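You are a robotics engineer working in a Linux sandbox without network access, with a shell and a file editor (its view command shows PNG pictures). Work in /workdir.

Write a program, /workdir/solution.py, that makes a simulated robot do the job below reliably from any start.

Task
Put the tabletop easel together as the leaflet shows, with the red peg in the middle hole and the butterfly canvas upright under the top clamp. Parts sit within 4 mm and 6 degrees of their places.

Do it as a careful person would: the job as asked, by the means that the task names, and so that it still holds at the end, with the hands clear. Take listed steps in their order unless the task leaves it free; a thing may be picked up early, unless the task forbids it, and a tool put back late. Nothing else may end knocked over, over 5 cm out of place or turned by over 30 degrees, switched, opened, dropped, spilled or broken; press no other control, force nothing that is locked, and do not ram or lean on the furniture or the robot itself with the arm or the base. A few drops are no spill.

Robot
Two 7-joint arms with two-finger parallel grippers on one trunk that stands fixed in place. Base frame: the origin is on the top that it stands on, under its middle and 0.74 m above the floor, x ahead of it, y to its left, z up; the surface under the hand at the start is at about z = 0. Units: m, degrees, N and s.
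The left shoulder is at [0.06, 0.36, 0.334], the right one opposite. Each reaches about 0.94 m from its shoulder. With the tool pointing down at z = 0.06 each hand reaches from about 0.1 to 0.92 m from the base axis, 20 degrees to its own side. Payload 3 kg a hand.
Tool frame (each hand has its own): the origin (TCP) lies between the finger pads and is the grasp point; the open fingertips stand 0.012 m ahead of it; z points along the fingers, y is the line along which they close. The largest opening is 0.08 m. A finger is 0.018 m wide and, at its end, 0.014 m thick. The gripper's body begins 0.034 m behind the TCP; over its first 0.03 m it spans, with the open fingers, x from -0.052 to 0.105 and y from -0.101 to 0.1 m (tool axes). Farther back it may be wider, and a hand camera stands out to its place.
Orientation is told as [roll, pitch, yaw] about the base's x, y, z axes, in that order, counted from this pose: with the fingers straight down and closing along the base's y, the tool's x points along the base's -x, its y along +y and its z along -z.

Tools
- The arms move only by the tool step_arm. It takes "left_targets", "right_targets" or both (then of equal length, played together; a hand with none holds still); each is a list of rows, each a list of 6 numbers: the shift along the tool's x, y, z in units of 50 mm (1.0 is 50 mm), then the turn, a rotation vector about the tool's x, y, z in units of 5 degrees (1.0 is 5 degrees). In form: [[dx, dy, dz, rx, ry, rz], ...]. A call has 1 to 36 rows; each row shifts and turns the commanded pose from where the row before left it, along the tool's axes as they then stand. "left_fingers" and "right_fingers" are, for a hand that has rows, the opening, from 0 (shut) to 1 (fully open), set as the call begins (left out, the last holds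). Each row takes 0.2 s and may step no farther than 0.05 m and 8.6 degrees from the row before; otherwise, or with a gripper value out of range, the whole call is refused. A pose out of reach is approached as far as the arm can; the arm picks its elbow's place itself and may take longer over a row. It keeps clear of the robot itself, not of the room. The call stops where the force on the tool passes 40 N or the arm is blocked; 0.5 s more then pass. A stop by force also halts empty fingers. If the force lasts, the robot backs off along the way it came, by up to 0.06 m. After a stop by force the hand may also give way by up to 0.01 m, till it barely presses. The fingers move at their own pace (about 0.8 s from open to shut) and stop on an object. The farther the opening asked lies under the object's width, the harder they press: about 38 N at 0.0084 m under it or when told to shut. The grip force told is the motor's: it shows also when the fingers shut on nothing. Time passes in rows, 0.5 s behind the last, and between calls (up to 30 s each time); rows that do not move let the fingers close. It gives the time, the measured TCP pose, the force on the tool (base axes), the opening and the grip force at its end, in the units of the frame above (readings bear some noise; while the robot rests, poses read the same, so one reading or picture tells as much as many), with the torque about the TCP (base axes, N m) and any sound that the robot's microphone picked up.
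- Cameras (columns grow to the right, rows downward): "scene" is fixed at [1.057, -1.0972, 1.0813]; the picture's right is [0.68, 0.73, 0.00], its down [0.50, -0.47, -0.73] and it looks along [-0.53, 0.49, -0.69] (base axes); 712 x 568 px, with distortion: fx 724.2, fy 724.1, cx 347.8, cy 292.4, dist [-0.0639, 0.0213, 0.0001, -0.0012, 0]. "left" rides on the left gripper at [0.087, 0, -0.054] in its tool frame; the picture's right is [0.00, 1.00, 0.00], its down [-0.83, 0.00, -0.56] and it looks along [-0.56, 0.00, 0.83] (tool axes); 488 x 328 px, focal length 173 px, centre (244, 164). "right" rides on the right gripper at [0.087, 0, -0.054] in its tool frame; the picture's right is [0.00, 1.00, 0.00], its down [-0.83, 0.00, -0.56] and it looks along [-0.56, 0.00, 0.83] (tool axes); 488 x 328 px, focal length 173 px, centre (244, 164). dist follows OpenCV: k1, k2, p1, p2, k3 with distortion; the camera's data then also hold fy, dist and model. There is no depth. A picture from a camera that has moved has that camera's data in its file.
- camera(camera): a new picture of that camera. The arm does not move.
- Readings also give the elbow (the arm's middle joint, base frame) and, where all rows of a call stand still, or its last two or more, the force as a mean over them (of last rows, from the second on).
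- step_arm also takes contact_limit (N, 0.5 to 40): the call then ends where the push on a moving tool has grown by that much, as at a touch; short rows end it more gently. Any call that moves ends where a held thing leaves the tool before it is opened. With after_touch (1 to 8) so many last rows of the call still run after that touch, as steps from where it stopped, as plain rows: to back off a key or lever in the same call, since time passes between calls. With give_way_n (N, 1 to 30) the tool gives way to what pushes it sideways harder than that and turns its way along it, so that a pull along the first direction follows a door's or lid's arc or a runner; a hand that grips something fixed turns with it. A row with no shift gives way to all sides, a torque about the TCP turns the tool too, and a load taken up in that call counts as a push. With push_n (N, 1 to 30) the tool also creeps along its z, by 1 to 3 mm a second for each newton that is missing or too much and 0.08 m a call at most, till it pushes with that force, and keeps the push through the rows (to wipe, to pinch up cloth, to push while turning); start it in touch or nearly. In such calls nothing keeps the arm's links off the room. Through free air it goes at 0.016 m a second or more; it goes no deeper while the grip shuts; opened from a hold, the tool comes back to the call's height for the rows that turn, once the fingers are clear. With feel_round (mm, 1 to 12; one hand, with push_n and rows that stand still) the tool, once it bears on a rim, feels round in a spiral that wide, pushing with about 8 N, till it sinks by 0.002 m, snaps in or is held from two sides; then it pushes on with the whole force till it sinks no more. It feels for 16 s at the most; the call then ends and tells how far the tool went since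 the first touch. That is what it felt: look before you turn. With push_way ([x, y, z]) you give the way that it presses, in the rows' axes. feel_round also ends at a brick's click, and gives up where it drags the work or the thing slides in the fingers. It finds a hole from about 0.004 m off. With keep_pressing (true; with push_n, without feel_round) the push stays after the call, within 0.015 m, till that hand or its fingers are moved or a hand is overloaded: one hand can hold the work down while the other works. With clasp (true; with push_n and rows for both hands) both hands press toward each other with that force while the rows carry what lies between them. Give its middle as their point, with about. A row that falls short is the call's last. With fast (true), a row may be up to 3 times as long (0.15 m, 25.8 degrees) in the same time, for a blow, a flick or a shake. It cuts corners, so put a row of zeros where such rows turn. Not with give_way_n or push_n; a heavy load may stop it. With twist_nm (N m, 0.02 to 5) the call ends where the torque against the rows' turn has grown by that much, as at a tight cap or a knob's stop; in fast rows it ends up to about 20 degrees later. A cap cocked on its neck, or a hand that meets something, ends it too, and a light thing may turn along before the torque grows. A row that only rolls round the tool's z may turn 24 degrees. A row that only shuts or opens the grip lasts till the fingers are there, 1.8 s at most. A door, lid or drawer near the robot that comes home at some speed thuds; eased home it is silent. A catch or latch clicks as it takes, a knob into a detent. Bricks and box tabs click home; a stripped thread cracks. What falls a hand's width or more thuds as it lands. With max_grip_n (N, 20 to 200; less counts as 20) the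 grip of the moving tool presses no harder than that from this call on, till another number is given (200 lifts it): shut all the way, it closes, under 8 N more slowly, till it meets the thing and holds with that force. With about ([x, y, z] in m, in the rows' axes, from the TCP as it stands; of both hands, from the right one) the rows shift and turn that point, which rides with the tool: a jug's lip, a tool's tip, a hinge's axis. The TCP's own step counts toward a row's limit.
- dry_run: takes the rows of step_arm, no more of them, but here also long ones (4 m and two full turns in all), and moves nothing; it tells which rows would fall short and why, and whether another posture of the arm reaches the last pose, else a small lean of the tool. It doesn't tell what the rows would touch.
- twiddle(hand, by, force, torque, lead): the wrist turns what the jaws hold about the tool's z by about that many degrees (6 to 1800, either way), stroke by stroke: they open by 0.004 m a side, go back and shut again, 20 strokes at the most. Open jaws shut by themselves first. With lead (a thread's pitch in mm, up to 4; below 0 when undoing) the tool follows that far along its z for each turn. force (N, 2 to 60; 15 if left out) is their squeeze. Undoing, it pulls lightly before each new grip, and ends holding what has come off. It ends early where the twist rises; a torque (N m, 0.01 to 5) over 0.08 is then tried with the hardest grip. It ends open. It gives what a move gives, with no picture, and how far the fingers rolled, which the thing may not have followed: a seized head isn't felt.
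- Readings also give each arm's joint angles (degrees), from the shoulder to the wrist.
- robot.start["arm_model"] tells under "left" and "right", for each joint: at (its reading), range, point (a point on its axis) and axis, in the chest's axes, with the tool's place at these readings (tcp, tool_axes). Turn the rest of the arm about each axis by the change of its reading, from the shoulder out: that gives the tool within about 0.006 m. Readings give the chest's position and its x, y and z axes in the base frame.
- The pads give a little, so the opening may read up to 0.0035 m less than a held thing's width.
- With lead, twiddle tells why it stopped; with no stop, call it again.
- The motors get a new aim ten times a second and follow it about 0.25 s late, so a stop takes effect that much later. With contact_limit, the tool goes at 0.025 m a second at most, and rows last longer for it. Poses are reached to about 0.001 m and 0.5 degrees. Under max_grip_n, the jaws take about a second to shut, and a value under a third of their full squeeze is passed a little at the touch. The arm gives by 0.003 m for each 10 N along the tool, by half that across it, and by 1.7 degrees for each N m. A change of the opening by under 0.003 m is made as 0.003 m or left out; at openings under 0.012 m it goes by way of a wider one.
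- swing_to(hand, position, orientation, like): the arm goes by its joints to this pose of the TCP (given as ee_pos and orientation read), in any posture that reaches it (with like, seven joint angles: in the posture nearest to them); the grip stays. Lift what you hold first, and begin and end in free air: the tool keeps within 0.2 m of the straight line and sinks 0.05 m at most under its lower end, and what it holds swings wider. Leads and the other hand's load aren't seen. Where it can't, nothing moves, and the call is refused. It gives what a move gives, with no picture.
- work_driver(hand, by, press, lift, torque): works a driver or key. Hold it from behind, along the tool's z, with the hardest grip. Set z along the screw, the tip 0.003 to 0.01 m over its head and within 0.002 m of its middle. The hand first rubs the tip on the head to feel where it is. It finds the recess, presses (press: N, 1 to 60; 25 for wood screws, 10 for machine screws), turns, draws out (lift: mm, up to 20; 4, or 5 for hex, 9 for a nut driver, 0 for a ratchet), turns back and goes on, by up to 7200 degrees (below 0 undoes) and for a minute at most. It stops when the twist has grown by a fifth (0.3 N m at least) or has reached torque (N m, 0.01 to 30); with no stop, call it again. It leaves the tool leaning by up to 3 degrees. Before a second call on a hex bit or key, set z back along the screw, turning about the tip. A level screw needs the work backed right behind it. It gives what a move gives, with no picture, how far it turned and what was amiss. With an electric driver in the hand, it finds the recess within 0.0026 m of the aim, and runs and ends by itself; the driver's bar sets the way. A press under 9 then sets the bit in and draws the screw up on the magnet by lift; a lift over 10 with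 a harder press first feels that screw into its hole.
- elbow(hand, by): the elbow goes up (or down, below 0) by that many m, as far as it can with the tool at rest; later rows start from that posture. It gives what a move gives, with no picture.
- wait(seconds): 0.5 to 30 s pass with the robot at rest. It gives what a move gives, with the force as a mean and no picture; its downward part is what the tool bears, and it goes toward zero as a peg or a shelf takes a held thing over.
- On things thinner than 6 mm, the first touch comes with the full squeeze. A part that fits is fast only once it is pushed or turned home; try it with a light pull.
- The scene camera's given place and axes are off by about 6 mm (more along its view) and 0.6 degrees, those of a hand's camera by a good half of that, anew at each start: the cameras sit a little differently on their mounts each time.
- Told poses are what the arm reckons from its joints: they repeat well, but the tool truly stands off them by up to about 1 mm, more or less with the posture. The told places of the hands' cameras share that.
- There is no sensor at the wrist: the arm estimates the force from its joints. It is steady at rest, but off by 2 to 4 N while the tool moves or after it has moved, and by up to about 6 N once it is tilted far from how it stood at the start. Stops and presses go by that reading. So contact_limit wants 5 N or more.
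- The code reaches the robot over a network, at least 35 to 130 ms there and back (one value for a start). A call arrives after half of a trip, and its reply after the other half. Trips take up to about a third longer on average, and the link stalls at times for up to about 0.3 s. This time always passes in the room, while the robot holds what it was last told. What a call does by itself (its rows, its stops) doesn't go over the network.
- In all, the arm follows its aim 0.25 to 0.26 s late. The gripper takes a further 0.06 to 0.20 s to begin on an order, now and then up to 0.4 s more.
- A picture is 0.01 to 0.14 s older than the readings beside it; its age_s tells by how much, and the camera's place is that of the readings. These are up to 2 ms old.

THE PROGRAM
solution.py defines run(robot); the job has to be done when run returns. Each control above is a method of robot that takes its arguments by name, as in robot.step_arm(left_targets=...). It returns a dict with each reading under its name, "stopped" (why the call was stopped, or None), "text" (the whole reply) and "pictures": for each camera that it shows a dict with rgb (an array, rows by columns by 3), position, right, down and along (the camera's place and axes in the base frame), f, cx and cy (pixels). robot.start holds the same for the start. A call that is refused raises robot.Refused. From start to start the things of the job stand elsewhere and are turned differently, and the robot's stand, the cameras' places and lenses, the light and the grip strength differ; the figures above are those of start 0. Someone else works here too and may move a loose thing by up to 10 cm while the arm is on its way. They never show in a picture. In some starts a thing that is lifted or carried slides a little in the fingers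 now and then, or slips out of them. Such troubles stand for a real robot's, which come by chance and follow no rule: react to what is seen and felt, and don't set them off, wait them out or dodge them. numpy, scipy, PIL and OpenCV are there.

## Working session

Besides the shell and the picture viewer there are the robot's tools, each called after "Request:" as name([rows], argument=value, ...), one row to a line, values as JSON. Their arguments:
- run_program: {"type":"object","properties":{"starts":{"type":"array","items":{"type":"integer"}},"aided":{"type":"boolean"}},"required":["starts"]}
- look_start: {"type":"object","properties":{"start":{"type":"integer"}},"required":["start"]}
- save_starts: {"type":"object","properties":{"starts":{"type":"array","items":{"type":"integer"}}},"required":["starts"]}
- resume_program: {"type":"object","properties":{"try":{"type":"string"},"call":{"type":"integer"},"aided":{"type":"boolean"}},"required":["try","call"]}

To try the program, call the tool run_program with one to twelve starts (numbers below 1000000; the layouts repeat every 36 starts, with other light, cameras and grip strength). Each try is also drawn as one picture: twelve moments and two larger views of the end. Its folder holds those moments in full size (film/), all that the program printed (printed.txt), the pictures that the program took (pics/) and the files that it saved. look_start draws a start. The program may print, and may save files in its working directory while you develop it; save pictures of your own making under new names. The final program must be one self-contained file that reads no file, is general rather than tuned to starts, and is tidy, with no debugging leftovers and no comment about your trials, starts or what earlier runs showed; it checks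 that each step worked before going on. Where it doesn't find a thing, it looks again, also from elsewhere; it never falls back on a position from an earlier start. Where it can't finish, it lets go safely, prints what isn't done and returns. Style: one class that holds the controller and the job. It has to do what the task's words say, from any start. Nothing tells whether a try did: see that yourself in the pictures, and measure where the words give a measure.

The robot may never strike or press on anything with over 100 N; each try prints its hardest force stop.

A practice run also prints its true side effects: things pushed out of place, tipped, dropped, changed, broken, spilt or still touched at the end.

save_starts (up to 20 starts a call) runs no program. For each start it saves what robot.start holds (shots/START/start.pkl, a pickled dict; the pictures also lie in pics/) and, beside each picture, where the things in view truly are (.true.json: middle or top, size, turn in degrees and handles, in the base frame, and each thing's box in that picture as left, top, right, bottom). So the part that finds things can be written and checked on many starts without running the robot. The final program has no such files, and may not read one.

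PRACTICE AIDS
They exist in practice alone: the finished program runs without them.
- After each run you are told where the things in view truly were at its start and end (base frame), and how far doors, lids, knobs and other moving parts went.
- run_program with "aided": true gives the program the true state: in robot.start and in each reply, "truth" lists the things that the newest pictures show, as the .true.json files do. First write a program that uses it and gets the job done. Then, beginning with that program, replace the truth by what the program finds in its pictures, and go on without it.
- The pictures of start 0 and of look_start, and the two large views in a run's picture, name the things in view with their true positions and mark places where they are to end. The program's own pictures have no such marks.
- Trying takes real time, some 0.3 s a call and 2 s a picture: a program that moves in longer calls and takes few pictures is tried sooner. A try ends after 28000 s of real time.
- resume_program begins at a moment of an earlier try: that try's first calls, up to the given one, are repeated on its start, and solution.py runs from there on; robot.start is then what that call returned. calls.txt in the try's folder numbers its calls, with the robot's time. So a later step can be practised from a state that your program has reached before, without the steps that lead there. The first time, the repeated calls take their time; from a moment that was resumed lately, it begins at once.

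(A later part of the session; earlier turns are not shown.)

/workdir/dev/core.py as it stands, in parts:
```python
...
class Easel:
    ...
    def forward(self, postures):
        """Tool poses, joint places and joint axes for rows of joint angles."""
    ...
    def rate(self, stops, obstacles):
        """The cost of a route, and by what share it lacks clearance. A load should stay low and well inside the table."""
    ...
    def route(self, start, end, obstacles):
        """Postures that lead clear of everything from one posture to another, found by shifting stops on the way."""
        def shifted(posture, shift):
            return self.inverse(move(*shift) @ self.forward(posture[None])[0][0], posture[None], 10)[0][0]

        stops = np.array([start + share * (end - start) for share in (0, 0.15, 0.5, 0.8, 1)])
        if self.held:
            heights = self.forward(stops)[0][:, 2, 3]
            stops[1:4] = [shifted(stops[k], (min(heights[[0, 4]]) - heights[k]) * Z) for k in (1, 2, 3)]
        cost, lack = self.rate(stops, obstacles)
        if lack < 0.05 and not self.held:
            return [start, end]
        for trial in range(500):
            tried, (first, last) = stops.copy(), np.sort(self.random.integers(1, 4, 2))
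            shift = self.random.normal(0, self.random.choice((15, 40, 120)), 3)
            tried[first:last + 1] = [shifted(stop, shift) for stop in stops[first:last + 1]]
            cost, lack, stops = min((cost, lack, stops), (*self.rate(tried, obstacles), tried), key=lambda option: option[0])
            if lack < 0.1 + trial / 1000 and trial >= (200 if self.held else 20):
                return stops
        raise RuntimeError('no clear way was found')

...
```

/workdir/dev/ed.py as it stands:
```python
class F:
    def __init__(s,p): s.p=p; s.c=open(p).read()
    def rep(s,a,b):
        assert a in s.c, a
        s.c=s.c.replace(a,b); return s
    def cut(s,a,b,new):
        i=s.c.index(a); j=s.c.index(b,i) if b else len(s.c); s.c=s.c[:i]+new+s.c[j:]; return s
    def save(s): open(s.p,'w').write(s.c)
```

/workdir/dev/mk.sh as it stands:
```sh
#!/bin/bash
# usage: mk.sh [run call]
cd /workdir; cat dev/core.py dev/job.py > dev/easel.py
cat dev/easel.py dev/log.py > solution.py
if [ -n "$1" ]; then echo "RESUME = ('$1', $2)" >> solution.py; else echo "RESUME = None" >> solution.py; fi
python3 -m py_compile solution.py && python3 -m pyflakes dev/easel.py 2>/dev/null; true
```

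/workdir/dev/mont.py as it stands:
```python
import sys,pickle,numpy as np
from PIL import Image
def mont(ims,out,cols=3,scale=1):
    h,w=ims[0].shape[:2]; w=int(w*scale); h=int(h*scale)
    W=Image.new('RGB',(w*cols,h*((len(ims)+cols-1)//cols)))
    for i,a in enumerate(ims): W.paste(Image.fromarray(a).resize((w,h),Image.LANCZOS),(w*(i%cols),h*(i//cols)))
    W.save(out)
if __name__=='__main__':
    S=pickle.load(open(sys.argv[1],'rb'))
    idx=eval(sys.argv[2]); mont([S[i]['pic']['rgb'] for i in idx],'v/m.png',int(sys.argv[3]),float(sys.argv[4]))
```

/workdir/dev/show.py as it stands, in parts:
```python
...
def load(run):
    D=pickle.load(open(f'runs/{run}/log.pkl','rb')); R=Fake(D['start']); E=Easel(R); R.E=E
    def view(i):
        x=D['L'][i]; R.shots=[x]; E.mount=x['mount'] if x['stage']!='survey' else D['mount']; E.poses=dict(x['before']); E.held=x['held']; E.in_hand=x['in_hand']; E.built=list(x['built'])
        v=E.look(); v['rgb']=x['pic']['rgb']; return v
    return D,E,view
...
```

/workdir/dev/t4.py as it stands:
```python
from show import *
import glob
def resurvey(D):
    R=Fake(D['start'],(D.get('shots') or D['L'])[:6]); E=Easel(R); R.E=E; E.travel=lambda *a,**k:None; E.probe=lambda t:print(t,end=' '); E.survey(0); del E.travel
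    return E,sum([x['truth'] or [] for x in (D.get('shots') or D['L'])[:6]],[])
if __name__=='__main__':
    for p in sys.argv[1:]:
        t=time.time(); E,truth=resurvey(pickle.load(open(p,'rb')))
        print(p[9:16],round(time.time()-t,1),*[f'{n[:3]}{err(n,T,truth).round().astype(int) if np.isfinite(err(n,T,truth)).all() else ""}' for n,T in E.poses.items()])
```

```bash
cd /workdir && cat > /tmp/e.py <<'E'
import sys; sys.path.insert(0,'dev')
from ed import F
F('dev/core.py').cut("        stops = np.array([start + share * (end - start) for share in (0, 0.15, 0.5, 0.8, 1)])","        for trial in range(500):",'''        stops = np.array([start + share * (end - start) for share in (0, 0.15, 0.5, 0.8, 1)])
        cost, lack = self.rate(stops, obstacles)
        if lack < 0.05 and not self.held:
            return [start, end]
        heights = self.forward(stops)[0][:, 2, 3]
        lowered = np.array([start, *[shifted(stops[k], (min(heights[[0, 4]]) - heights[k]) * Z) for k in (1, 2, 3)], end])
        cost, lack, stops = min((cost, lack, stops), (*self.rate(lowered, obstacles), lowered), key=lambda option: option[0])
''').save()
E
python3 /tmp/e.py && dev/mk.sh && cat dev/t28.py && export OMP_NUM_THREADS=1 && time python3 dev/t28.py 2>&1 | tail -45
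```

```text
from t4 import *
from multiprocessing import Pool
def job(p):
    D=pickle.load(open(p,'rb')); shots=[x for x in (D.get('shots') or D['L'])[:6] if x.get('stage','survey')=='survey']
    if len(shots)<4: return int(p[14:16]),None,p
    R=Fake(D['start'],shots); E=Easel(R); R.E=E; views=[E.look() for _ in shots]; E.look_round=lambda o,r=0:views if len(o)==6 else views[1:5]; log=[]; E.probe=log.append; ok=E.survey(0)
    truth=sum([x['truth'] or [] for x in shots],[])
    bad=[f'{n}{err(n,T,truth).round()}' for n,T in E.poses.items() if n in STEPS and np.abs(err(n,T,truth)).max()>5]+[n for n in STEPS if n not in E.poses]
    m=[round(6*E.marks(views,'canvas',E.poses['canvas']@t),1) for t in TWINS['canvas'][::2]+TWINS['canvas'][1:2]]
    E.find_edge(); T=E.poses['table']
    return int(p[14:16]),dict(E.poses),f"{p[14:16]} {bad or ''} m{','.join(f'{x:g}' for x in m)} {log[-1][5:]} e{T[0,3]-E.poses['board'][0,3]:.0f} {untwist(T)[5]:.1f} x{T[0,3]:.0f}"
if __name__=='__main__':
    r=sorted(Pool(2).map(job,glob.glob('runs/007*/survey.pkl')+glob.glob('runs/020*/log.pkl')+glob.glob('runs/026*/log.pkl')),key=lambda x:x[0])
    print(' | '.join(x[2] for x in r)); pickle.dump({x[0]:x[1] for x in r},open('dev/all36.pkl','wb'))
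36  m6,2,0,2,2.4 0.74 e219 -0.2 x545 | 37  m6,2,0,2,2.4 0.46 e194 0.2 x498 | 38  m6,2,0,2,2.4 0.80 e208 0.1 x547 | 39  m6,2,0,2,2.4 0.48 e217 -0.0 x496 | 40  m6,2,0,2,2.4 0.66 e189 0.0 x496 | 41  m6,2,1,1,2.4 0.74 e195 0.2 x447 | 42  m6,2,0,2,2.4 0.47 e223 0.1 x548 | 43  m6,2,0,2,2.4 0.75 e193 -0.0 x546 | 44  m6,2,0,2,2.4 0.64 e206 -0.0 x446 | 45  m6,2,0,2,2.4 0.67 e183 -0.3 x495 | 46  m6,2,0,2,2.4 0.67 e216 -0.0 x547 | 47  m6,2,0,2,2.4 0.59 e204 0.1 x496 | 48  m6,2,0,2,2.4 0.60 e219 0.1 x548 | runs/020_start49/log.pkl | 50  m6,2,0,2,2.4 0.62 e200 -0.0 x547 | 51  m5,2,0,2,2.4 0.67 e213 -0.0 x546 | 52  m6,2,0,2,2.4 0.49 e216 0.0 x548 | 53  m6,2,0,2,2.4 0.69 e208 0.0 x548 | 54  m6,2,0,2,2.4 0.66 e215 0.0 x547 | 55  m6,2,0,2,2.4 0.73 e224 -0.0 x547 | 56  m6,2,0,2,2.4 0.54 e215 -0.0 x548 | 57  m6,2,0,2,2.4 0.74 e192 -0.2 x497 | 58  m5,2,0,2,2.4 0.60 e222 0.0 x496 | 59  m6,2,0,2,2.4 0.71 e210 -0.0 x547 | 60  m6,2,0,2,2.4 0.69 e213 -0.1 x547 | 61  m6,2,0,2,2.4 0.65 e192 0.1 x548 | 62  m6,2,0,2,2.4 0.48 e202 0.0 x548 | 63  m6,2,0,2,2.4 0.59 e224 0.2 x548 | 64  m5,2,0,2,2.4 0.70 e217 -0.1 x495 | 65  m6,2,0,2,2.4 0.69 e184 0.1 x495 | 66  m6,1,0,2,2.4 0.57 e198 0.1 x547 | 67  m5,2,0,2,2.4 0.57 e202 -0.1 x498 | 68  m6,2,0,2,2.4 0.60 e220 0.1 x548 | 69  m6,2,0,3,2.4 0.57 e195 -0.0 x547 | 70  m6,2,0,2,2.4 0.55 e214 0.0 x547 | 71  m6,2,0,2,2.4 0.70 e213 0.1 x549
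real	3m39.242s
user	6m26.845s
sys	0m11.763s
```

```bash
cd /workdir && export OMP_NUM_THREADS=1 && time timeout 570 python3 dev/dry.py 36 37 39 41 44 45 47 48 52 57 58 62 64 65 67 70 2>&1 | tail -12
```

```text
none 64 z,len,lack%,cpu med [ 0.  45.   0.   0.3] max [ 0.  82.  12.1  0.9] edge [0. 0.]
foot 16 z,len,lack%,cpu med [44.4 17.5  0.   2.1] max [56.8 40.   0.   3. ] edge [143.4 163.2]
mast 16 z,len,lack%,cpu med [164.4  48.5   0.    3.4] max [211.6  54.    5.    3.6] edge [-13.4  62.1]
peg 16 z,len,lack%,cpu med [91.9 62.   0.   3.9] max [96.6 68.   1.6  4.2] edge [ 86.7 114.4]
ledge 16 z,len,lack%,cpu med [130.3  33.5   0.    2.8] max [189.1  43.    2.8   3.1] edge [ 81.1 111.9]
canvas 16 z,len,lack%,cpu med [167.8  50.    1.5   3.4] max [224.1  55.   13.3   3.6] edge [ 94.4 155.3]
clamp 16 z,len,lack%,cpu med [111.7  47.5   0.    3.3] max [191.4  83.    1.6   5.1] edge [ 31.1 127.7]
real	3m27.607s
user	6m47.043s
sys	0m0.524s
```

Request:
run_program(starts=[76,77,78,79,80,81,82,83], aided=true)

```text
start 76: the program ran to its end; ended at 511 s after 260 calls; force stops 0; side effects: none; picture: runs/034_start76/film.png
truly, at the start (base frame, m): easel foot middle [0.279, -0.574, 0.035], turned 27.0 degrees; easel mast middle [0.292, -0.161, 0.021], turned -177.0 degrees; ledge peg middle [0.355, -0.038, 0.015], turned 93.0 degrees; canvas ledge middle [0.415, -0.31, 0.019], turned -49.0 degrees; butterfly canvas middle [0.224, -0.104, 0.071], turned 93.0 degrees; top clamp middle [0.41, -0.131, 0.017], turned 42.0 degrees; easel parts board middle [0.307, -0.16, 0.01], turned 93.0 degrees
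truly, at the end (base frame, m): easel foot middle [0.348, -0.69, 0.035], turned -170.0 degrees; easel mast middle [0.358, -0.741, 0.169], turned -170.0 degrees; ledge peg middle [0.354, -0.721, 0.114], turned -156.0 degrees; canvas ledge middle [0.354, -0.725, 0.135], turned -170.0 degrees; butterfly canvas middle [0.356, -0.732, 0.205], turned -170.0 degrees; top clamp middle [0.361, -0.756, 0.272], turned -170.0 degrees
Setback: the foot is not where it was.
Setback: the mast slipped out of the fingers.
Setback: the ledge slipped out of the fingers.
The easel is put together.
built 6 cpu 74

start 77: the program ran to its end; ended at 379 s after 205 calls; force stops 0; side effects: none; picture: runs/034_start77/film.png
truly, at the start (base frame, m): easel foot middle [0.241, -0.554, 0.035], turned -130.0 degrees; easel mast middle [0.238, -0.21, 0.021], turned -177.0 degrees; ledge peg middle [0.301, -0.087, 0.015], turned 93.0 degrees; canvas ledge middle [0.326, -0.309, 0.019], turned -74.0 degrees; butterfly canvas middle [0.17, -0.153, 0.071], turned 93.0 degrees; top clamp middle [0.358, -0.158, 0.015], turned -149.0 degrees; easel parts board middle [0.253, -0.209, 0.01], turned 93.0 degrees
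truly, at the end (base frame, m): easel foot middle [0.294, -0.69, 0.035], turned -170.0 degrees; easel mast middle [0.303, -0.741, 0.169], turned -170.0 degrees; canvas ledge middle [0.3, -0.725, 0.135], turned -170.0 degrees; butterfly canvas middle [0.218, -0.598, 0.026], turned -162.0 degrees; top clamp middle [0.358, -0.158, 0.015], turned -149.0 degrees; easel parts board middle [0.253, -0.209, 0.01], turned 93.0 degrees
Setback: the canvas slipped out of the fingers.
Stopped: the canvas is not to be found. Not in place: canvas, clamp.
built 4 cpu 48

start 78: the program ran to its end; ended at 1011 s after 538 calls; force stops 0; side effects: none; picture: runs/034_start78/film.png
truly, at the start (base frame, m): easel foot middle [0.333, -0.565, 0.035], turned -136.0 degrees; easel mast middle [0.309, -0.209, 0.021], turned 175.0 degrees; ledge peg middle [0.388, -0.095, 0.015], turned 85.0 degrees; canvas ledge middle [0.409, -0.312, 0.019], turned 145.0 degrees; butterfly canvas middle [0.249, -0.144, 0.071], turned 85.0 degrees; top clamp middle [0.408, -0.2, 0.019], turned 86.0 degrees; easel parts board middle [0.324, -0.21, 0.01], turned 85.0 degrees; easel leaflet middle [0.054, -0.682, 0.133], turned 85.0 degrees
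truly, at the end (base frame, m): easel foot middle [0.367, -0.7, 0.035], turned -170.0 degrees; easel mast middle [0.376, -0.751, 0.169], turned -170.0 degrees; ledge peg middle [0.373, -0.731, 0.114], turned -153.0 degrees; canvas ledge middle [0.373, -0.734, 0.135], turned -170.0 degrees; butterfly canvas middle [0.375, -0.248, 0.027], turned 73.0 degrees; top clamp middle [0.436, -0.216, 0.012], turned 86.0 degrees; easel parts board middle [0.324, -0.208, 0.01], turned 86.0 degrees
Setback: the peg did not go into its place.
Setback: the peg did not go into its place.
Setback: the peg did not go into its place.
Setback: the peg did not go into its place.
Setback: the peg did not go into its place.
Setback: the peg did not go into its place.
Setback: the peg is not where it was.
Setback: the ledge slipped out of the fingers.
Setback: the ledge is not where it was.
An outlook is left out: a pose is out of reach.
An outlook is left out: a pose is out of reach.
Setback: the canvas slipped out of the fingers.
Stopped: the canvas is not to be found. Not in place: canvas, clamp.
built 4 cpu 148

start 79: the program ran to its end; ended at 570 s after 282 calls; force stops 0; side effects: none; picture: runs/034_start79/film.png
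truly, at the start (base frame, m): easel foot middle [0.274, -0.624, 0.035], turned -105.0 degrees; easel mast middle [0.338, -0.248, 0.021], turned 178.0 degrees; ledge peg middle [0.412, -0.131, 0.015], turned 88.0 degrees; canvas ledge middle [0.443, -0.314, 0.019], turned -159.0 degrees; butterfly canvas middle [0.276, -0.186, 0.071], turned 88.0 degrees; top clamp middle [0.436, -0.208, 0.019], turned 69.0 degrees; easel parts board middle [0.353, -0.249, 0.01], turned 88.0 degrees; easel leaflet middle [0.035, -0.741, 0.133], turned 93.0 degrees
truly, at the end (base frame, m): easel foot middle [0.398, -0.699, 0.035], turned -171.0 degrees; easel mast middle [0.406, -0.75, 0.169], turned -171.0 degrees; ledge peg middle [0.403, -0.73, 0.114], turned -157.0 degrees; canvas ledge middle [0.403, -0.734, 0.135], turned -171.0 degrees; butterfly canvas middle [0.404, -0.74, 0.206], turned -170.0 degrees; top clamp middle [0.409, -0.764, 0.272], turned -171.0 degrees; easel parts board middle [0.353, -0.248, 0.01], turned 88.0 degrees
Setback: the foot is not where it was.
Setback: the fingers did not close on the peg.
Setback: the peg did not go into its place.
Setback: the peg did not go into its place.
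The easel is put together.
built 6 cpu 72

start 80: the program ran to its end; ended at 416 s after 198 calls; force stops 0; side effects: none; picture: runs/034_start80/film.png
truly, at the start (base frame, m): easel foot middle [0.282, -0.556, 0.035], turned 135.0 degrees; easel mast middle [0.225, -0.236, 0.021], turned -177.0 degrees; ledge peg middle [0.287, -0.113, 0.015], turned 93.0 degrees; canvas ledge middle [0.308, -0.312, 0.019], turned 93.0 degrees; butterfly canvas middle [0.156, -0.18, 0.071], turned 93.0 degrees; top clamp middle [0.298, -0.18, 0.02], turned 93.0 degrees
truly, at the end (base frame, m): easel foot middle [0.279, -0.693, 0.035], turned -170.0 degrees; easel mast middle [0.288, -0.744, 0.169], turned -170.0 degrees; ledge peg middle [0.284, -0.723, 0.114], turned -153.0 degrees; canvas ledge middle [0.285, -0.728, 0.135], turned -170.0 degrees; butterfly canvas middle [0.285, -0.736, 0.205], turned -170.0 degrees; top clamp middle [0.291, -0.758, 0.272], turned -170.0 degrees; easel parts board middle [0.239, -0.236, 0.01], turned 93.0 degrees
Setback: the ledge slipped out of the fingers.
An outlook is left out: a pose is out of reach.
An outlook is left out: a pose is out of reach.
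The easel is put together.
built 6 cpu 50

start 81: the program ran to its end; ended at 366 s after 173 calls; force stops 0; side effects: none; picture: runs/034_start81/film.png
truly, at the start (base frame, m): easel foot middle [0.305, -0.605, 0.035], turned -154.0 degrees; easel mast middle [0.297, -0.212, 0.021], turned -174.0 degrees; ledge peg middle [0.353, -0.085, 0.015], turned 96.0 degrees; canvas ledge middle [0.384, -0.283, 0.019], turned 96.0 degrees; butterfly canvas middle [0.226, -0.159, 0.071], turned 96.0 degrees; top clamp middle [0.367, -0.152, 0.02], turned 96.0 degrees; easel parts board middle [0.312, -0.21, 0.01], turned 96.0 degrees
truly, at the end (base frame, m): easel foot middle [0.353, -0.689, 0.035], turned -170.0 degrees; easel mast middle [0.362, -0.74, 0.169], turned -170.0 degrees; ledge peg middle [0.358, -0.72, 0.114], turned -155.0 degrees; canvas ledge middle [0.359, -0.723, 0.135], turned -170.0 degrees; butterfly canvas middle [0.361, -0.73, 0.205], turned -170.0 degrees; top clamp middle [0.364, -0.754, 0.272], turned -170.0 degrees; easel leaflet middle [0.036, -0.706, 0.133], turned 91.0 degrees
The easel is put together.
built 6 cpu 43

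start 82: the program ran to its end; ended at 768 s after 387 calls; force stops 0; side effects: none; picture: runs/034_start82/film.png
truly, at the start (base frame, m): easel foot middle [0.319, -0.555, 0.035], turned 70.0 degrees; easel mast middle [0.315, -0.207, 0.021], turned -177.0 degrees; ledge peg middle [0.378, -0.083, 0.015], turned 93.0 degrees; canvas ledge middle [0.399, -0.282, 0.019], turned 93.0 degrees; butterfly canvas middle [0.247, -0.15, 0.071], turned 93.0 degrees; top clamp middle [0.422, -0.144, 0.018], turned -162.0 degrees; easel parts board middle [0.33, -0.206, 0.01], turned 93.0 degrees
truly, at the end (base frame, m): easel foot middle [0.386, -0.707, 0.035], turned -176.0 degrees; easel mast middle [0.39, -0.759, 0.169], turned -176.0 degrees; ledge peg middle [0.389, -0.739, 0.114], turned -161.0 degrees; canvas ledge middle [0.389, -0.742, 0.135], turned -176.0 degrees; butterfly canvas middle [0.389, -0.75, 0.205], turned -176.0 degrees; top clamp middle [0.392, -0.774, 0.272], turned -177.0 degrees
Setback: the foot slipped out of the fingers.
Setback: the foot is not where it was.
Setback: the peg did not go into its place.
Setback: the peg did not go into its place.
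Setback: the peg did not go into its place.
Setback: the peg did not go into its place.
Setback: the ledge slipped out of the fingers.
Setback: the clamp slipped out of the fingers.
The easel is put together.
built 6 cpu 115

start 83: the program ran to its end; ended at 381 s after 178 calls; force stops 0; side effects: none; picture: runs/034_start83/film.png
truly, at the start (base frame, m): easel foot middle [0.313, -0.553, 0.035], turned 65.0 degrees; easel mast middle [0.277, -0.169, 0.021], turned 174.0 degrees; ledge peg middle [0.358, -0.057, 0.015], turned 84.0 degrees; canvas ledge middle [0.384, -0.243, 0.019], turned -42.0 degrees; butterfly canvas middle [0.219, -0.102, 0.071], turned 84.0 degrees; top clamp middle [0.358, -0.126, 0.02], turned 84.0 degrees; easel parts board middle [0.292, -0.171, 0.01], turned 84.0 degrees
truly, at the end (base frame, m): easel foot middle [0.333, -0.689, 0.035], turned -170.0 degrees; easel mast middle [0.343, -0.74, 0.169], turned -170.0 degrees; ledge peg middle [0.339, -0.72, 0.114], turned -155.0 degrees; canvas ledge middle [0.34, -0.724, 0.135], turned -170.0 degrees; butterfly canvas middle [0.34, -0.732, 0.205], turned -170.0 degrees; top clamp middle [0.346, -0.755, 0.272], turned -170.0 degrees
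The easel is put together.
built 6 cpu 44
```

```bash
cd /workdir && cat dev/n.sh dev/show.py; grep -n "canvas" runs/034_start77/notes.txt | grep -v "slide err" | cut -c1-220 | tail -40
```

```text
#!/bin/bash
# n.sh run pattern [count]
grep -E "$2" runs/$1/notes.txt | sed -E 's/ +/ /g; s/\[ /[/g; s/the force on the tool changed by as much as//; s/ q \[.*\]//; s/PROBE //' | cut -c1-130 | head -${3:-40}
from off import *
from mont import mont
def load(run):
    D=pickle.load(open(f'runs/{run}/log.pkl','rb')); R=Fake(D['start']); E=Easel(R); R.E=E
    def view(i):
        x=D['L'][i]; R.shots=[x]; E.mount=x['mount'] if x['stage']!='survey' else D['mount']; E.poses=dict(x['before']); E.held=x['held']; E.in_hand=x['in_hand']; E.built=list(x['built'])
        v=E.look(); v['rgb']=x['pic']['rgb']; return v
    return D,E,view
def draw(E,v,poses,scale=2):
    im=cv2.resize(v['rgb'],None,fx=scale,fy=scale,interpolation=cv2.INTER_CUBIC)
    if not poses: return im
    boxes=np.concatenate([T@SHAPES[n] for n,T in poses.items()])
    for n,T in poses.items():
        e=E.visible(v,n,T,boxes)
        if len(e):
            for u,w in np.round((E.project(v,apply(T,e[:,0]))[0]+.5)*scale-.5).astype(int): im[w:w+1+(scale>2),u:u+2]=(0,0,255)
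    return im
if __name__=='__main__':
    D,E,view=load(sys.argv[1]); ims=[]; sc=float(sys.argv[4]); crop=eval(sys.argv[5]) if len(sys.argv)>5 else None
    for i in eval(sys.argv[2]):
        v=view(i); x=D['L'][i]; P={**x['before'],**({x['held']:x['tool']@x['in_hand']} if x['held'] else {}),**x.get('after',{})}; P.pop('leaflet',None)
        im=draw(E,v,P,sc)
        if crop: im=im[int(crop[2]*sc):int(crop[3]*sc),int(crop[0]*sc):int(crop[1]*sc)]
        im=np.ascontiguousarray(im); cv2.putText(im,f"{i} {x['stage']}",(4,16),0,.55,(255,0,0),2); ims.append(im)
    mont(ims,'v/m.png',int(sys.argv[3]),1)
162:[130 take canvas] fit v [29] 0.89 canvas [-0. -0. -0.  0. -0.  0.]
164:[132 take canvas] fit v [28, 29, 30] 0.88 canvas [-1.   0.6 -1.   0.2  0.1 -0.1]
165:[132 take canvas] fit v [30] 0.84 canvas [ 0. -0. -0.  0.  0.  0.]
167:[134 put canvas] BEGIN
168:[134 put canvas] route canvas [10.82, 0.03] [[168, -106, 179], [247, -167, 205], [266, -458, 185], [126, -602, 230], [249, -712, 296]] 3.8
169:[135 put canvas] PROBE advance 5
170:[136 put canvas] PROBE advance 18
171:[138 put canvas] PROBE advance 5
172:[139 put canvas] PROBE advance 8
176:[141 put canvas] fit v [31] 0.68 foot+mast+peg+ledge [ 0.8 -0.1  1.6 -0.1 -0.1  0.6]
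177:[141 put canvas] fit v [31] 0.68 mast+peg+ledge [ 0.  -0.1  0.  -0.1 -0.  -0.1]
179:[143 put canvas] STOP row 4 : the held thing left the tool; the commanded pose is now the measured one [2.9, 1.0, 2.6] w 0.0 26.4 at [ 254. -752.  267.] t 298.1
180:[143 put canvas] SOUND heard: thud
181:[143 put canvas] TROUBLE the canvas slipped out of the fingers
184:[146 pick_up canvas] BEGIN
185:[146 find canvas] BEGIN
187:[148 find canvas] route None [1.12, 0.0] [[254, -752, 327], [256, -761, 335], [275, -738, 439], [310, -754, 429], [360, -707, 345]] 0.3
188:[153 find canvas] route None [1.68, 0.0] [[361, -707, 345], [391, -662, 415], [422, -682, 561], [426, -776, 336], [426, -797, 315]] 0.3
189:[158 search] refit v [33, 34] 0.34 canvas [ 4.5 -3.8  1.3 -0.5  2.5  0.4]
190:[158 search] refit v [33, 34] 0.26 canvas [ -9.4   0.2  -1.7   5.1 -11.   -2. ]
191:[158 search] refit v [33, 34] 0.25 canvas [-5.8  4.2 -5.4 -8.3 -1.7 -0.5]
192:[158 search] refit v [33, 34] 0.19 canvas [-4.4  0.4 -3.5  3.3  1.6 -1.1]
194:[166 search] refit v [35, 36, 37] 0.40 canvas [11.7 18.4 -8.   8.6 -5.1 -4.2]
195:[166 search] refit v [35, 36, 37] 0.26 canvas [ -6.8 -16.3  25.   -6.    0.4   2.4]
196:[166 search] refit v [35, 36, 37] 0.22 canvas [ 0.2 -2.2  0.3 -7.5  5.1  5.1]
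197:[166 search] refit v [35, 36, 37] 0.62 canvas [ 4.8 -9.5 19.7 -7.9 -8.5 -3.4]
199:[177 search] refit v [38, 39, 40, 41] 0.41 canvas [ 1.9  5.2  9.7  6.  -2.7 -3.4]
200:[177 search] refit v [38, 39, 40, 41] 0.22 canvas [-2.5 -3.1  0.2  5.4  2.2 -0.8]
201:[177 search] refit v [38, 39, 40, 41] 0.24 canvas [-1.7 -0.5  0.2  7.1  1.5  0.5]
202:[177 search] refit v [38, 39, 40, 41] 0.20 canvas [ 1.5 -1.4 -2.9  3.7  4.  -0.7]
204:[185 search] refit v [42, 43, 44] 0.28 canvas [ 7.9  4.8  8.6  4.9 -8.4 -0.4]
205:[185 search] refit v [42, 43, 44] 0.24 canvas [-0.4  1.7  1.   1.1  0.   0.3]
206:[185 search] refit v [42, 43, 44] 0.38 canvas [-5.5  5.6  6.2 16.6 -3.8  0.7]
207:[185 search] refit v [42, 43, 44] 0.27 canvas [ 2.6  3.5  4.2 -3.3  5.2  2. ]
209:[185 find canvas] route None [1.44, 0.0] [[424, -554, 245], [447, -534, 215], [431, -534, 202], [403, -584, 237], [414, -620, 255]] 0.3
210:[203 search] refit v [45, 46, 47, 48, 49, 50] 0.22 canvas [-4.4 -6.8 11.6 -0.3  3.9  1.7]
211:[203 search] refit v [45, 46, 47, 48, 49, 50] 0.35 canvas [ 7.3 15.3 -7.6  6.2 -3.9 -4.2]
212:[203 search] refit v [45, 46, 47, 48, 49, 50] 0.36 canvas [-3.1  5.5 23.  15.7 -5.8  1.5]
213:[203 search] refit v [45, 46, 47, 48, 49, 50] 0.23 canvas [ 1.   0.1  1.2 -4.9  5.3  3.3]
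215:[203 find canvas] TROUBLE the canvas is not to be found
```

View /workdir/runs/034_start77/film.png

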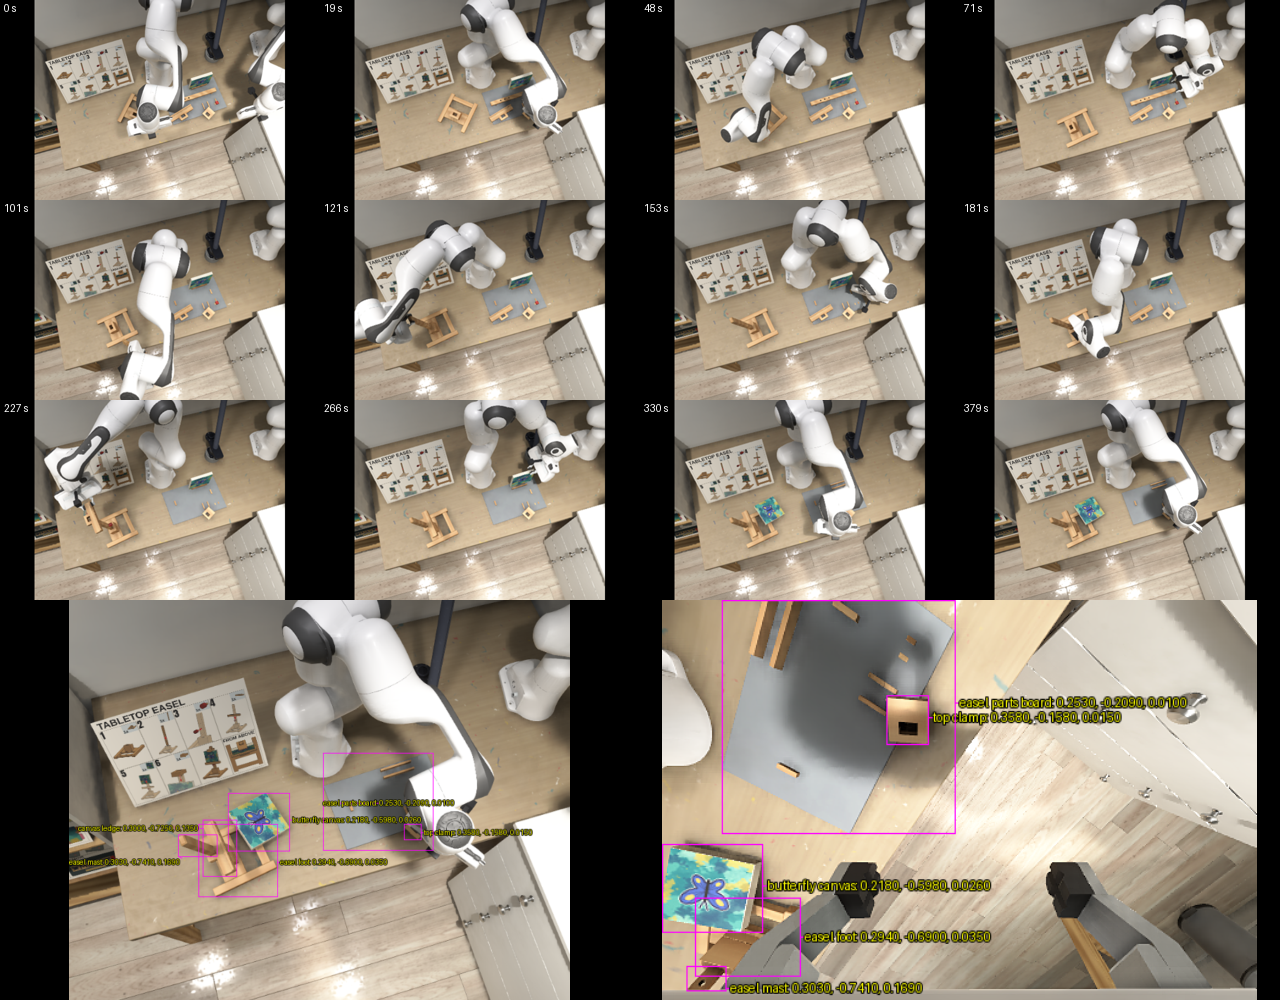

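```bash
cd /workdir && dev/n.sh 034_start78 "canvas" 200 | grep -v "slide err" | grep -v "route None" | head -60; dev/n.sh 034_start78 "put peg.*(PROBE (tip|slid|load)|TROUBLE)" 60
```

```text
[359 pick_up canvas] BEGIN
[359 pick_up canvas] grip plan_placing [47. 0. 113. -0. -138. -0.] 17 39 [44. 1. 18. 142. -16. 77. -14.] 0
[363 take canvas] fit v [92] 0.86 canvas [-0.5 1. -0.6 -0.1 -0.1 -0.1]
[363 take canvas] fit v [92] 0.86 canvas [-0. -0. -0. 0. -0. -0.]
[365 take canvas] fit v [92, 93] 0.84 canvas [-0.6 0.4 -1.1 -1.2 0.1 -0.1]
[365 take canvas] fit v [93] 0.78 canvas [0. 0. -0. -0. 0. -0.]
[367 take canvas] fit v [92, 93, 94] 0.85 canvas [-0.7 0.8 -1. -0.4 0.1 0. ]
[367 take canvas] fit v [94] 0.84 canvas [-0. 0. -0. 0. -0. 0.1]
[369 put canvas] BEGIN
[369 put canvas] route canvas [14.5, 0.03] [[254, -95, 177], [308, -157, 213], [383, -370, 212], [417, -553, 429], [322, -723, 296
[370 put canvas] STOP row 7 : the held thing left the tool; the commanded pose is now the measured one [-1.3, 0.9, 0.7] w 0.0 26.8
[370 put canvas] TROUBLE the canvas slipped out of the fingers
[373 pick_up canvas] BEGIN
[373 find canvas] BEGIN
[380 search] refit v [96, 97] 0.72 canvas [-0.1 0. 0.4 -0.3 -0.5 -0. ]
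[380 search] refit v [96, 97] 0.40 canvas [-0.5 0.1 0.1 0.4 -0.2 0.1]
[380 search] refit v [96, 97] 0.23 canvas [1.3 1.9 4.1 -2.9 1.4 -1. ]
[380 search] refit v [96, 97] 0.28 canvas [3.7 -2.1 -0.3 -6.4 -7.9 4.6]
[389 search] refit v [98, 99, 100, 101] 0.77 canvas [0. -0. 0. 0. 0. 0.]
[389 search] refit v [98, 99, 100, 101] 0.22 canvas [0.6 2.9 0.7 -0.3 0. 0.2]
[389 search] refit v [98, 99, 100, 101] 0.28 canvas [1.1 0.2 10.7 -0.1 -8.6 -1.5]
[389 search] refit v [98, 99, 100, 101] 0.31 canvas [-1.1 -0.2 3.9 -6.2 1.9 0.6]
[399 pick_up canvas] refit v [102, 103, 104, 105] 0.20 table [74.4 0. 0. -0. -0. 0.2]
[399 pick_up canvas] edge 0.20
[399 pick_up canvas] grip plan_placing 0
[399 pick_up canvas] grip plan_parking 1
[404 find canvas] BEGIN
[411 search] refit v [106, 107] 0.75 canvas [-0. 0. -0. -0. -0.1 0. ]
[411 search] refit v [106, 107] 0.75 canvas [-0.1 0. 0.1 0. -0.3 0. ]
[411 search] refit v [106, 107] 0.42 canvas [4.5 -2.5 7. 7.7 -1.8 1.9]
[411 search] refit v [106, 107] 0.32 canvas [0.7 -1.8 3.5 -4.1 -0.1 -1.4]
[420 search] refit v [108, 109, 110, 111] 0.72 canvas [0. -0. 0. -0. 0. 0.]
[420 search] refit v [108, 109, 110, 111] 0.40 canvas [2.6 -1.5 1.8 2.4 -0.6 1. ]
[420 search] refit v [108, 109, 110, 111] 0.24 canvas [5.1 -6.5 11.8 0.7 3.2 -0.3]
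[420 search] refit v [108, 109, 110, 111] 0.30 canvas [0.1 1.6 7.3 0.9 -6.2 -1.9]
[430 pick_up canvas] refit v [112, 113, 114, 115] 0.23 table [74.5 0. 0. -0. -0. 0.1]
[430 pick_up canvas] edge 0.23
[430 pick_up canvas] grip plan_placing 0
[430 pick_up canvas] grip plan_parking 1
[435 find canvas] BEGIN
[442 search] refit v [116, 117] 0.73 canvas [0. 0. 0. -0.1 -0. 0. ]
[442 search] refit v [116, 117] 0.73 canvas [0.1 -0. -0. 0.1 0.1 -0. ]
[442 search] refit v [116, 117] 0.42 canvas [0.6 -1.4 6.4 5.9 -0.3 0.6]
[442 search] refit v [116, 117] 0.29 canvas [1.9 -0.5 3.2 -4.7 0.3 -1.6]
[451 search] refit v [118, 119, 120, 121] 0.78 canvas [0. -0. -0. 0. 0. -0.]
[451 search] refit v [118, 119, 120, 121] 0.39 canvas [2.4 -1.6 1.2 2.7 -1.1 1. ]
[451 search] refit v [118, 119, 120, 121] 0.23 canvas [4.9 -7.3 9. 0. 4.3 0.3]
[451 search] refit v [118, 119, 120, 121] 0.28 canvas [-0.1 0.1 9.5 0.5 -8.9 -1.9]
[461 pick_up canvas] refit v [122, 123, 124, 125] 0.20 table [74.7 0. 0. -0. -0. 0.2]
[461 pick_up canvas] edge 0.20
[461 pick_up canvas] grip plan_placing 0
[461 pick_up canvas] grip plan_parking 1
[466 find canvas] BEGIN
[473 search] refit v [126, 127] 0.70 canvas [-0. 0. -0. -0. -0.1 0. ]
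[473 search] refit v [126, 127] 0.70 canvas [0.1 0. -0.2 -0. 0.2 -0. ]
[473 search] refit v [126, 127] 0.41 canvas [0.6 -1.3 6.6 7.1 0.3 0.9]
[473 search] refit v [126, 127] 0.30 canvas [1.1 -0.9 0.8 -3.4 0.7 -1.3]
[482 search] refit v [128, 129, 130, 131] 0.77 canvas [0. -0. 0. -0. 0. -0.]
[482 search] refit v [128, 129, 130, 131] 0.24 canvas [5.9 -7.6 10.6 0.7 4.3 -0.2]
[482 search] refit v [128, 129, 130, 131] 0.31 canvas [0.3 0.8 7.2 0.3 -5.9 -1.6]
[90 put peg] tip [0.2 8.2 0.5] 0.48
[92 put peg] tip [-0.1 19. 0.7] 0.41
[93 put peg] TROUBLE the peg did not go into its place
[105 put peg] tip [-0.9 5.8 0.7] 0.40
[106 put peg] TROUBLE the peg did not go into its place
[141 put peg] tip [-0.1 7.4 0.8] 0.41
[142 put peg] TROUBLE the peg did not go into its place
[154 put peg] tip [0.3 7.9 0.7] 0.42
[155 put peg] TROUBLE the peg did not go into its place
[191 put peg] tip [0.7 6.9 0.9] 0.45
[193 put peg] tip [-0. 17.2 0.8] 0.45
[206 put peg] TROUBLE the peg did not go into its place
[218 put peg] tip [0. 7.6 0.2] 0.43
[220 put peg] tip [-0.2 18.6 0.4] 0.42
[221 put peg] TROUBLE the peg did not go into its place
[286 put peg] tip [0.4 8.4 0.5] 0.46
[288 put peg] tip [-0.2 18. 0.5] 0.43
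```

View /workdir/runs/034_start78/film.png

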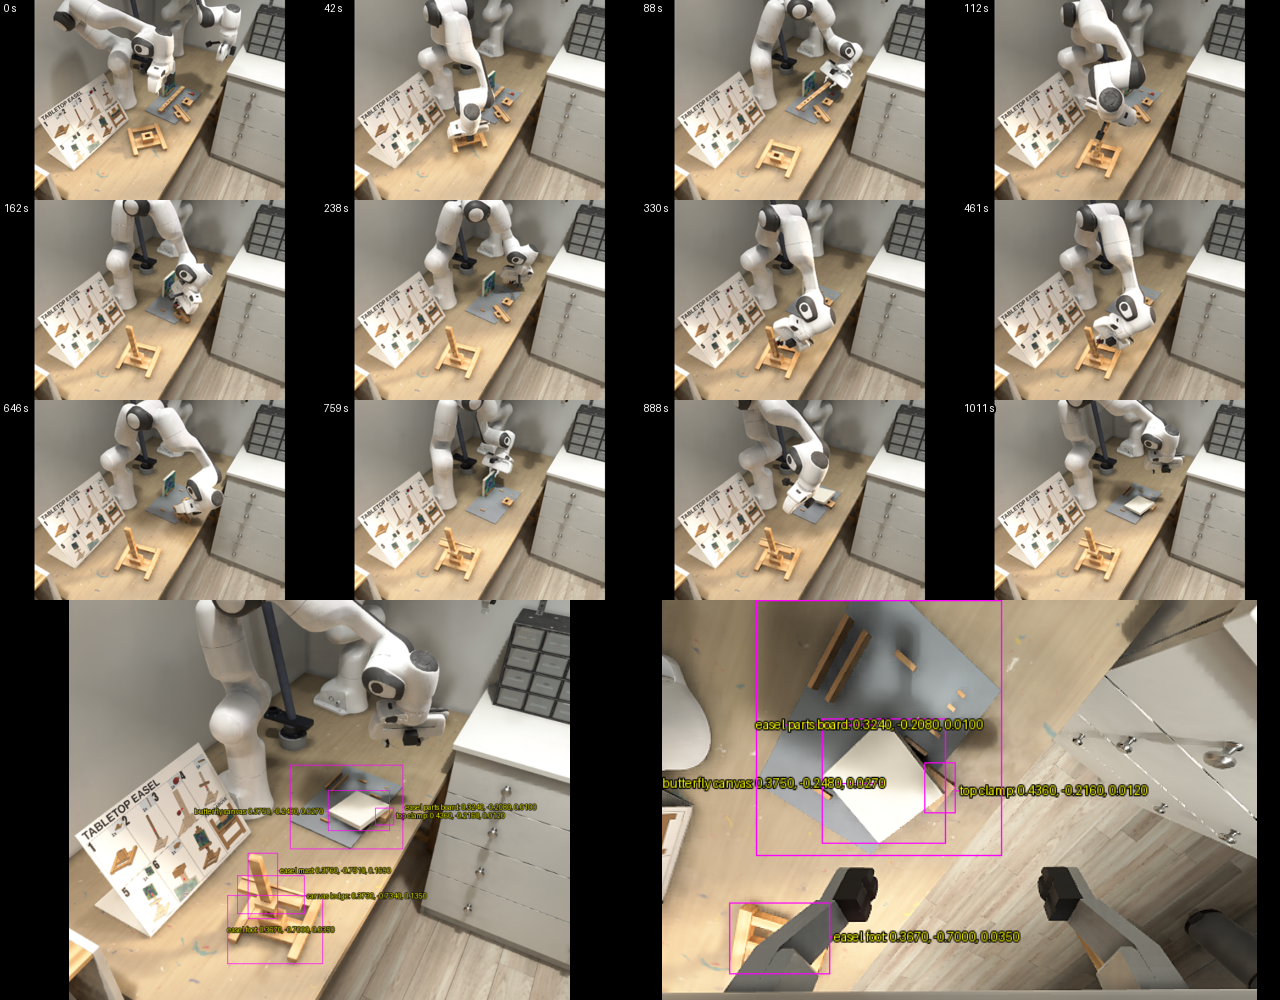

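```bash
cd /workdir && cat dev/off.py; python3 - <<'E'
import pickle,numpy as np
D=pickle.load(open('runs/034_start78/log.pkl','rb')); s=D['start']
for h in ('left','right'):
    m=s['arm_model'][h]; print(h); [print(k,np.round(v,3).tolist()) for k,v in m.items()]
E
sed -n '/push_out/p' runs/034_start78/notes.txt | cut -c1-230; grep -c . runs/034_start78/calls.txt
```

```text
import sys,pickle,time,json; sys.path.insert(0,'/workdir/dev')
import easel
from easel import *
np.set_printoptions(suppress=True,linewidth=200,precision=1)
NAMES = {'foot': 'easel foot', 'mast': 'easel mast', 'peg': 'ledge peg', 'ledge': 'canvas ledge', 'canvas': 'butterfly canvas', 'clamp': 'top clamp', 'board': 'easel parts board', 'leaflet': 'easel leaflet'}
MID = {'foot': (0, 0, 35), 'mast': (0, 0, 145), 'peg': (0, 1, 0), 'ledge': (0, -8.5, 12.5), 'canvas': (0, 0, 65), 'clamp': (0, -8.5, 5.5), 'board': (0, 0, 10), 'leaflet': (0, 0, 133)}
def err(name, pose, truth):
    t = [x for x in truth if x['name'] == NAMES[name]]
    if not t: return np.full(4, np.nan)
    yaw = np.degrees(np.arctan2(pose[1, 0], pose[0, 0]))
    return np.r_[apply(pose, np.array(MID[name])) - np.multiply(t[0]['centre'], 1000), (yaw - t[0]['yaw'] + 180) % 360 - 180]
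class Fake:
    def __init__(s,start,shots=()): s.start=start; s.shots=list(shots)
    def camera(s,camera):
        x=s.shots.pop(0); s.E.read(x['read']); return dict(pictures={'right':x['pic']})
def surveyed(path):
    D=pickle.load(open(path,'rb')); R=Fake(D['start'],D['shots']); E=Easel(R); R.E=E
    E.travel=lambda *a,**k:None
    look=E.look
    E.survey(); del E.travel
    return E,sum([x['truth'] or [] for x in D['shots']],[])
if __name__=='__main__':
    out={}
    for s in range(36,48):
        t=time.time(); E,truth=surveyed(f'runs/007_start{s}/survey.pkl')
        print(s,round(time.time()-t,1),*[f'{n[:3]}{err(n,T,truth).round()}' for n,T in E.poses.items()])
        out[s]=E.poses
    pickle.dump(out,open('dev/poses.pkl','wb'))
left
at [37.97, 23.11, 6.53, 88.82, -2.75, 68.24, 44.98]
range [[-164.0, 164.0], [-99.0, 99.0], [-164.0, 164.0], [6.0, 174.0], [-164.0, 164.0], [-33.0, 179.0], [-209.0, 119.0]]
point [[0.06, 0.36, 0.0], [0.06, 0.36, 0.0], [0.158, 0.284, 0.291], [0.211, 0.23, 0.258], [0.488, -0.041, 0.193], [0.488, -0.041, 0.193], [0.55, -0.103, 0.086]]
axis [[0.0, 0.0, -1.0], [0.615, 0.788, 0.0], [-0.309, 0.242, -0.92], [0.694, 0.719, -0.045], [-0.657, 0.657, 0.371], [0.707, 0.707, 0.0], [0.0, -0.0, 1.0]]
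[403 push_out] STOP row 16 : the force on the tool changed by as much as was asked; the commanded pose now  [-1.5, 0.8, -0.4] w 53.6 0.0 at [305. -99.  44.] t 814.9
[403 push_out] slide err [-0.7  0.1 -0.7 -0.1 -0.2  0.1] F [-1.5, 0.8, -0.4] w 53.6 q [ 23  17  11 152  75  41  17] STOPPED
[404 push_out] slide err [-0.9 -0.5 -0.2 -0.  -0.1  0.1] F [-0.5, -0.2, -2.4] w 53.6 q [ 22   4  11 157  68  46  28] 
[434 push_out] STOP row 16 : the force on the tool changed by as much as was asked; the commanded pose now  [-1.0, 1.0, -1.4] w 53.6 0.1 at [305. -99.  44.] t 861.4
[434 push_out] slide err [-0.4  0.3 -0.4 -0.2 -0.1 -0.1] F [-1.0, 1.0, -1.4] w 53.6 q [ 23  17  10 152  76  41  17] STOPPED
[435 push_out] slide err [-0.8 -0.3 -0.7 -0.1 -0.1 -0. ] F [0.4, 0.6, -3.0] w 53.6 q [ 23   4  10 157  69  46  27] 
[465 push_out] STOP row 16 : the force on the tool changed by as much as was asked; the commanded pose now  [-0.4, 0.4, -0.9] w 53.6 0.0 at [305. -99.  44.] t 905.8
[465 push_out] slide err [-0.9  0.1 -0.9 -0.  -0.2 -0.1] F [-0.4, 0.4, -0.9] w 53.6 q [ 23  17  11 152  75  41  17] STOPPED
[466 push_out] slide err [-0.4 -0.2 -0.6  0.  -0.1 -0. ] F [-0.9, 0.4, -1.9] w 53.6 q [ 23   4  10 157  68  46  28] 
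[497 push_out] slide err [ 0.3  0.2 -0.5 -0.  -0.3  0.1] F [-2.2, 0.0, 1.0] w 53.6 q [ 23  17  11 152  75  41  17] 
[498 push_out] STOP row 30 : the force on the tool changed by as much as was asked; the commanded pose now  [-1.2, 0.0, 0.3] w 53.8 0.1 at [ 360. -192.   44.] t 957.4
[498 push_out] slide err [ 0.9 -0.1 -1.   0.  -0.4 -0.3] F [-1.2, 0.0, 0.3] w 53.8 q [ 14  17   1 150  59  48  16] STOPPED
[499 push_out] slide err [-0.  -0.2 -0.4 -0.1 -0.  -0.1] F [-0.2, 0.0, -2.6] w 53.6 q [ 14   6   0 154  53  53  24] 
538Traceback (most recent call last):
  File "<stdin>", line 4, in <module>
    return _wrapfunc(a, 'round', decimals=decimals, out=out)
    return _wrapit(obj, method, *args, **kwds)
    result = getattr(arr, method)(*args, **kwds)
numpy._core._exceptions._UFuncOutputCastingError: Cannot cast ufunc 'multiply' output from dtype('float64') to dtype('bool') with casting rule 'same_kind'
```

```bash
cd /workdir && grep -l "canvas slipped" runs/*/printed.txt; ls runs | wc -l; grep -h "slipped" runs/0{07,1*,2*,30,34}*/printed.txt | sort | uniq -c
```

```text
runs/018_start40/printed.txt
runs/023_start48/printed.txt
runs/026_start61/printed.txt
runs/026_start69/printed.txt
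runs/026_start70/printed.txt
runs/030_start60/printed.txt
runs/030_start77/printed.txt
runs/034_start77/printed.txt
runs/034_start78/printed.txt
96
      1     raise RuntimeError(f'the {name} slipped out of the fingers')
      1 RuntimeError: the foot slipped out of the fingers
      9 Setback: the canvas slipped out of the fingers.
      5 Setback: the clamp slipped out of the fingers.
      3 Setback: the foot slipped out of the fingers.
      7 Setback: the ledge slipped out of the fingers.
      3 Setback: the mast slipped out of the fingers.
      3 Setback: the peg slipped out of the fingers.
      2 the canvas slipped out of the fingers
      1 the foot slipped out of the fingers
      1 the peg slipped out of the fingers
```

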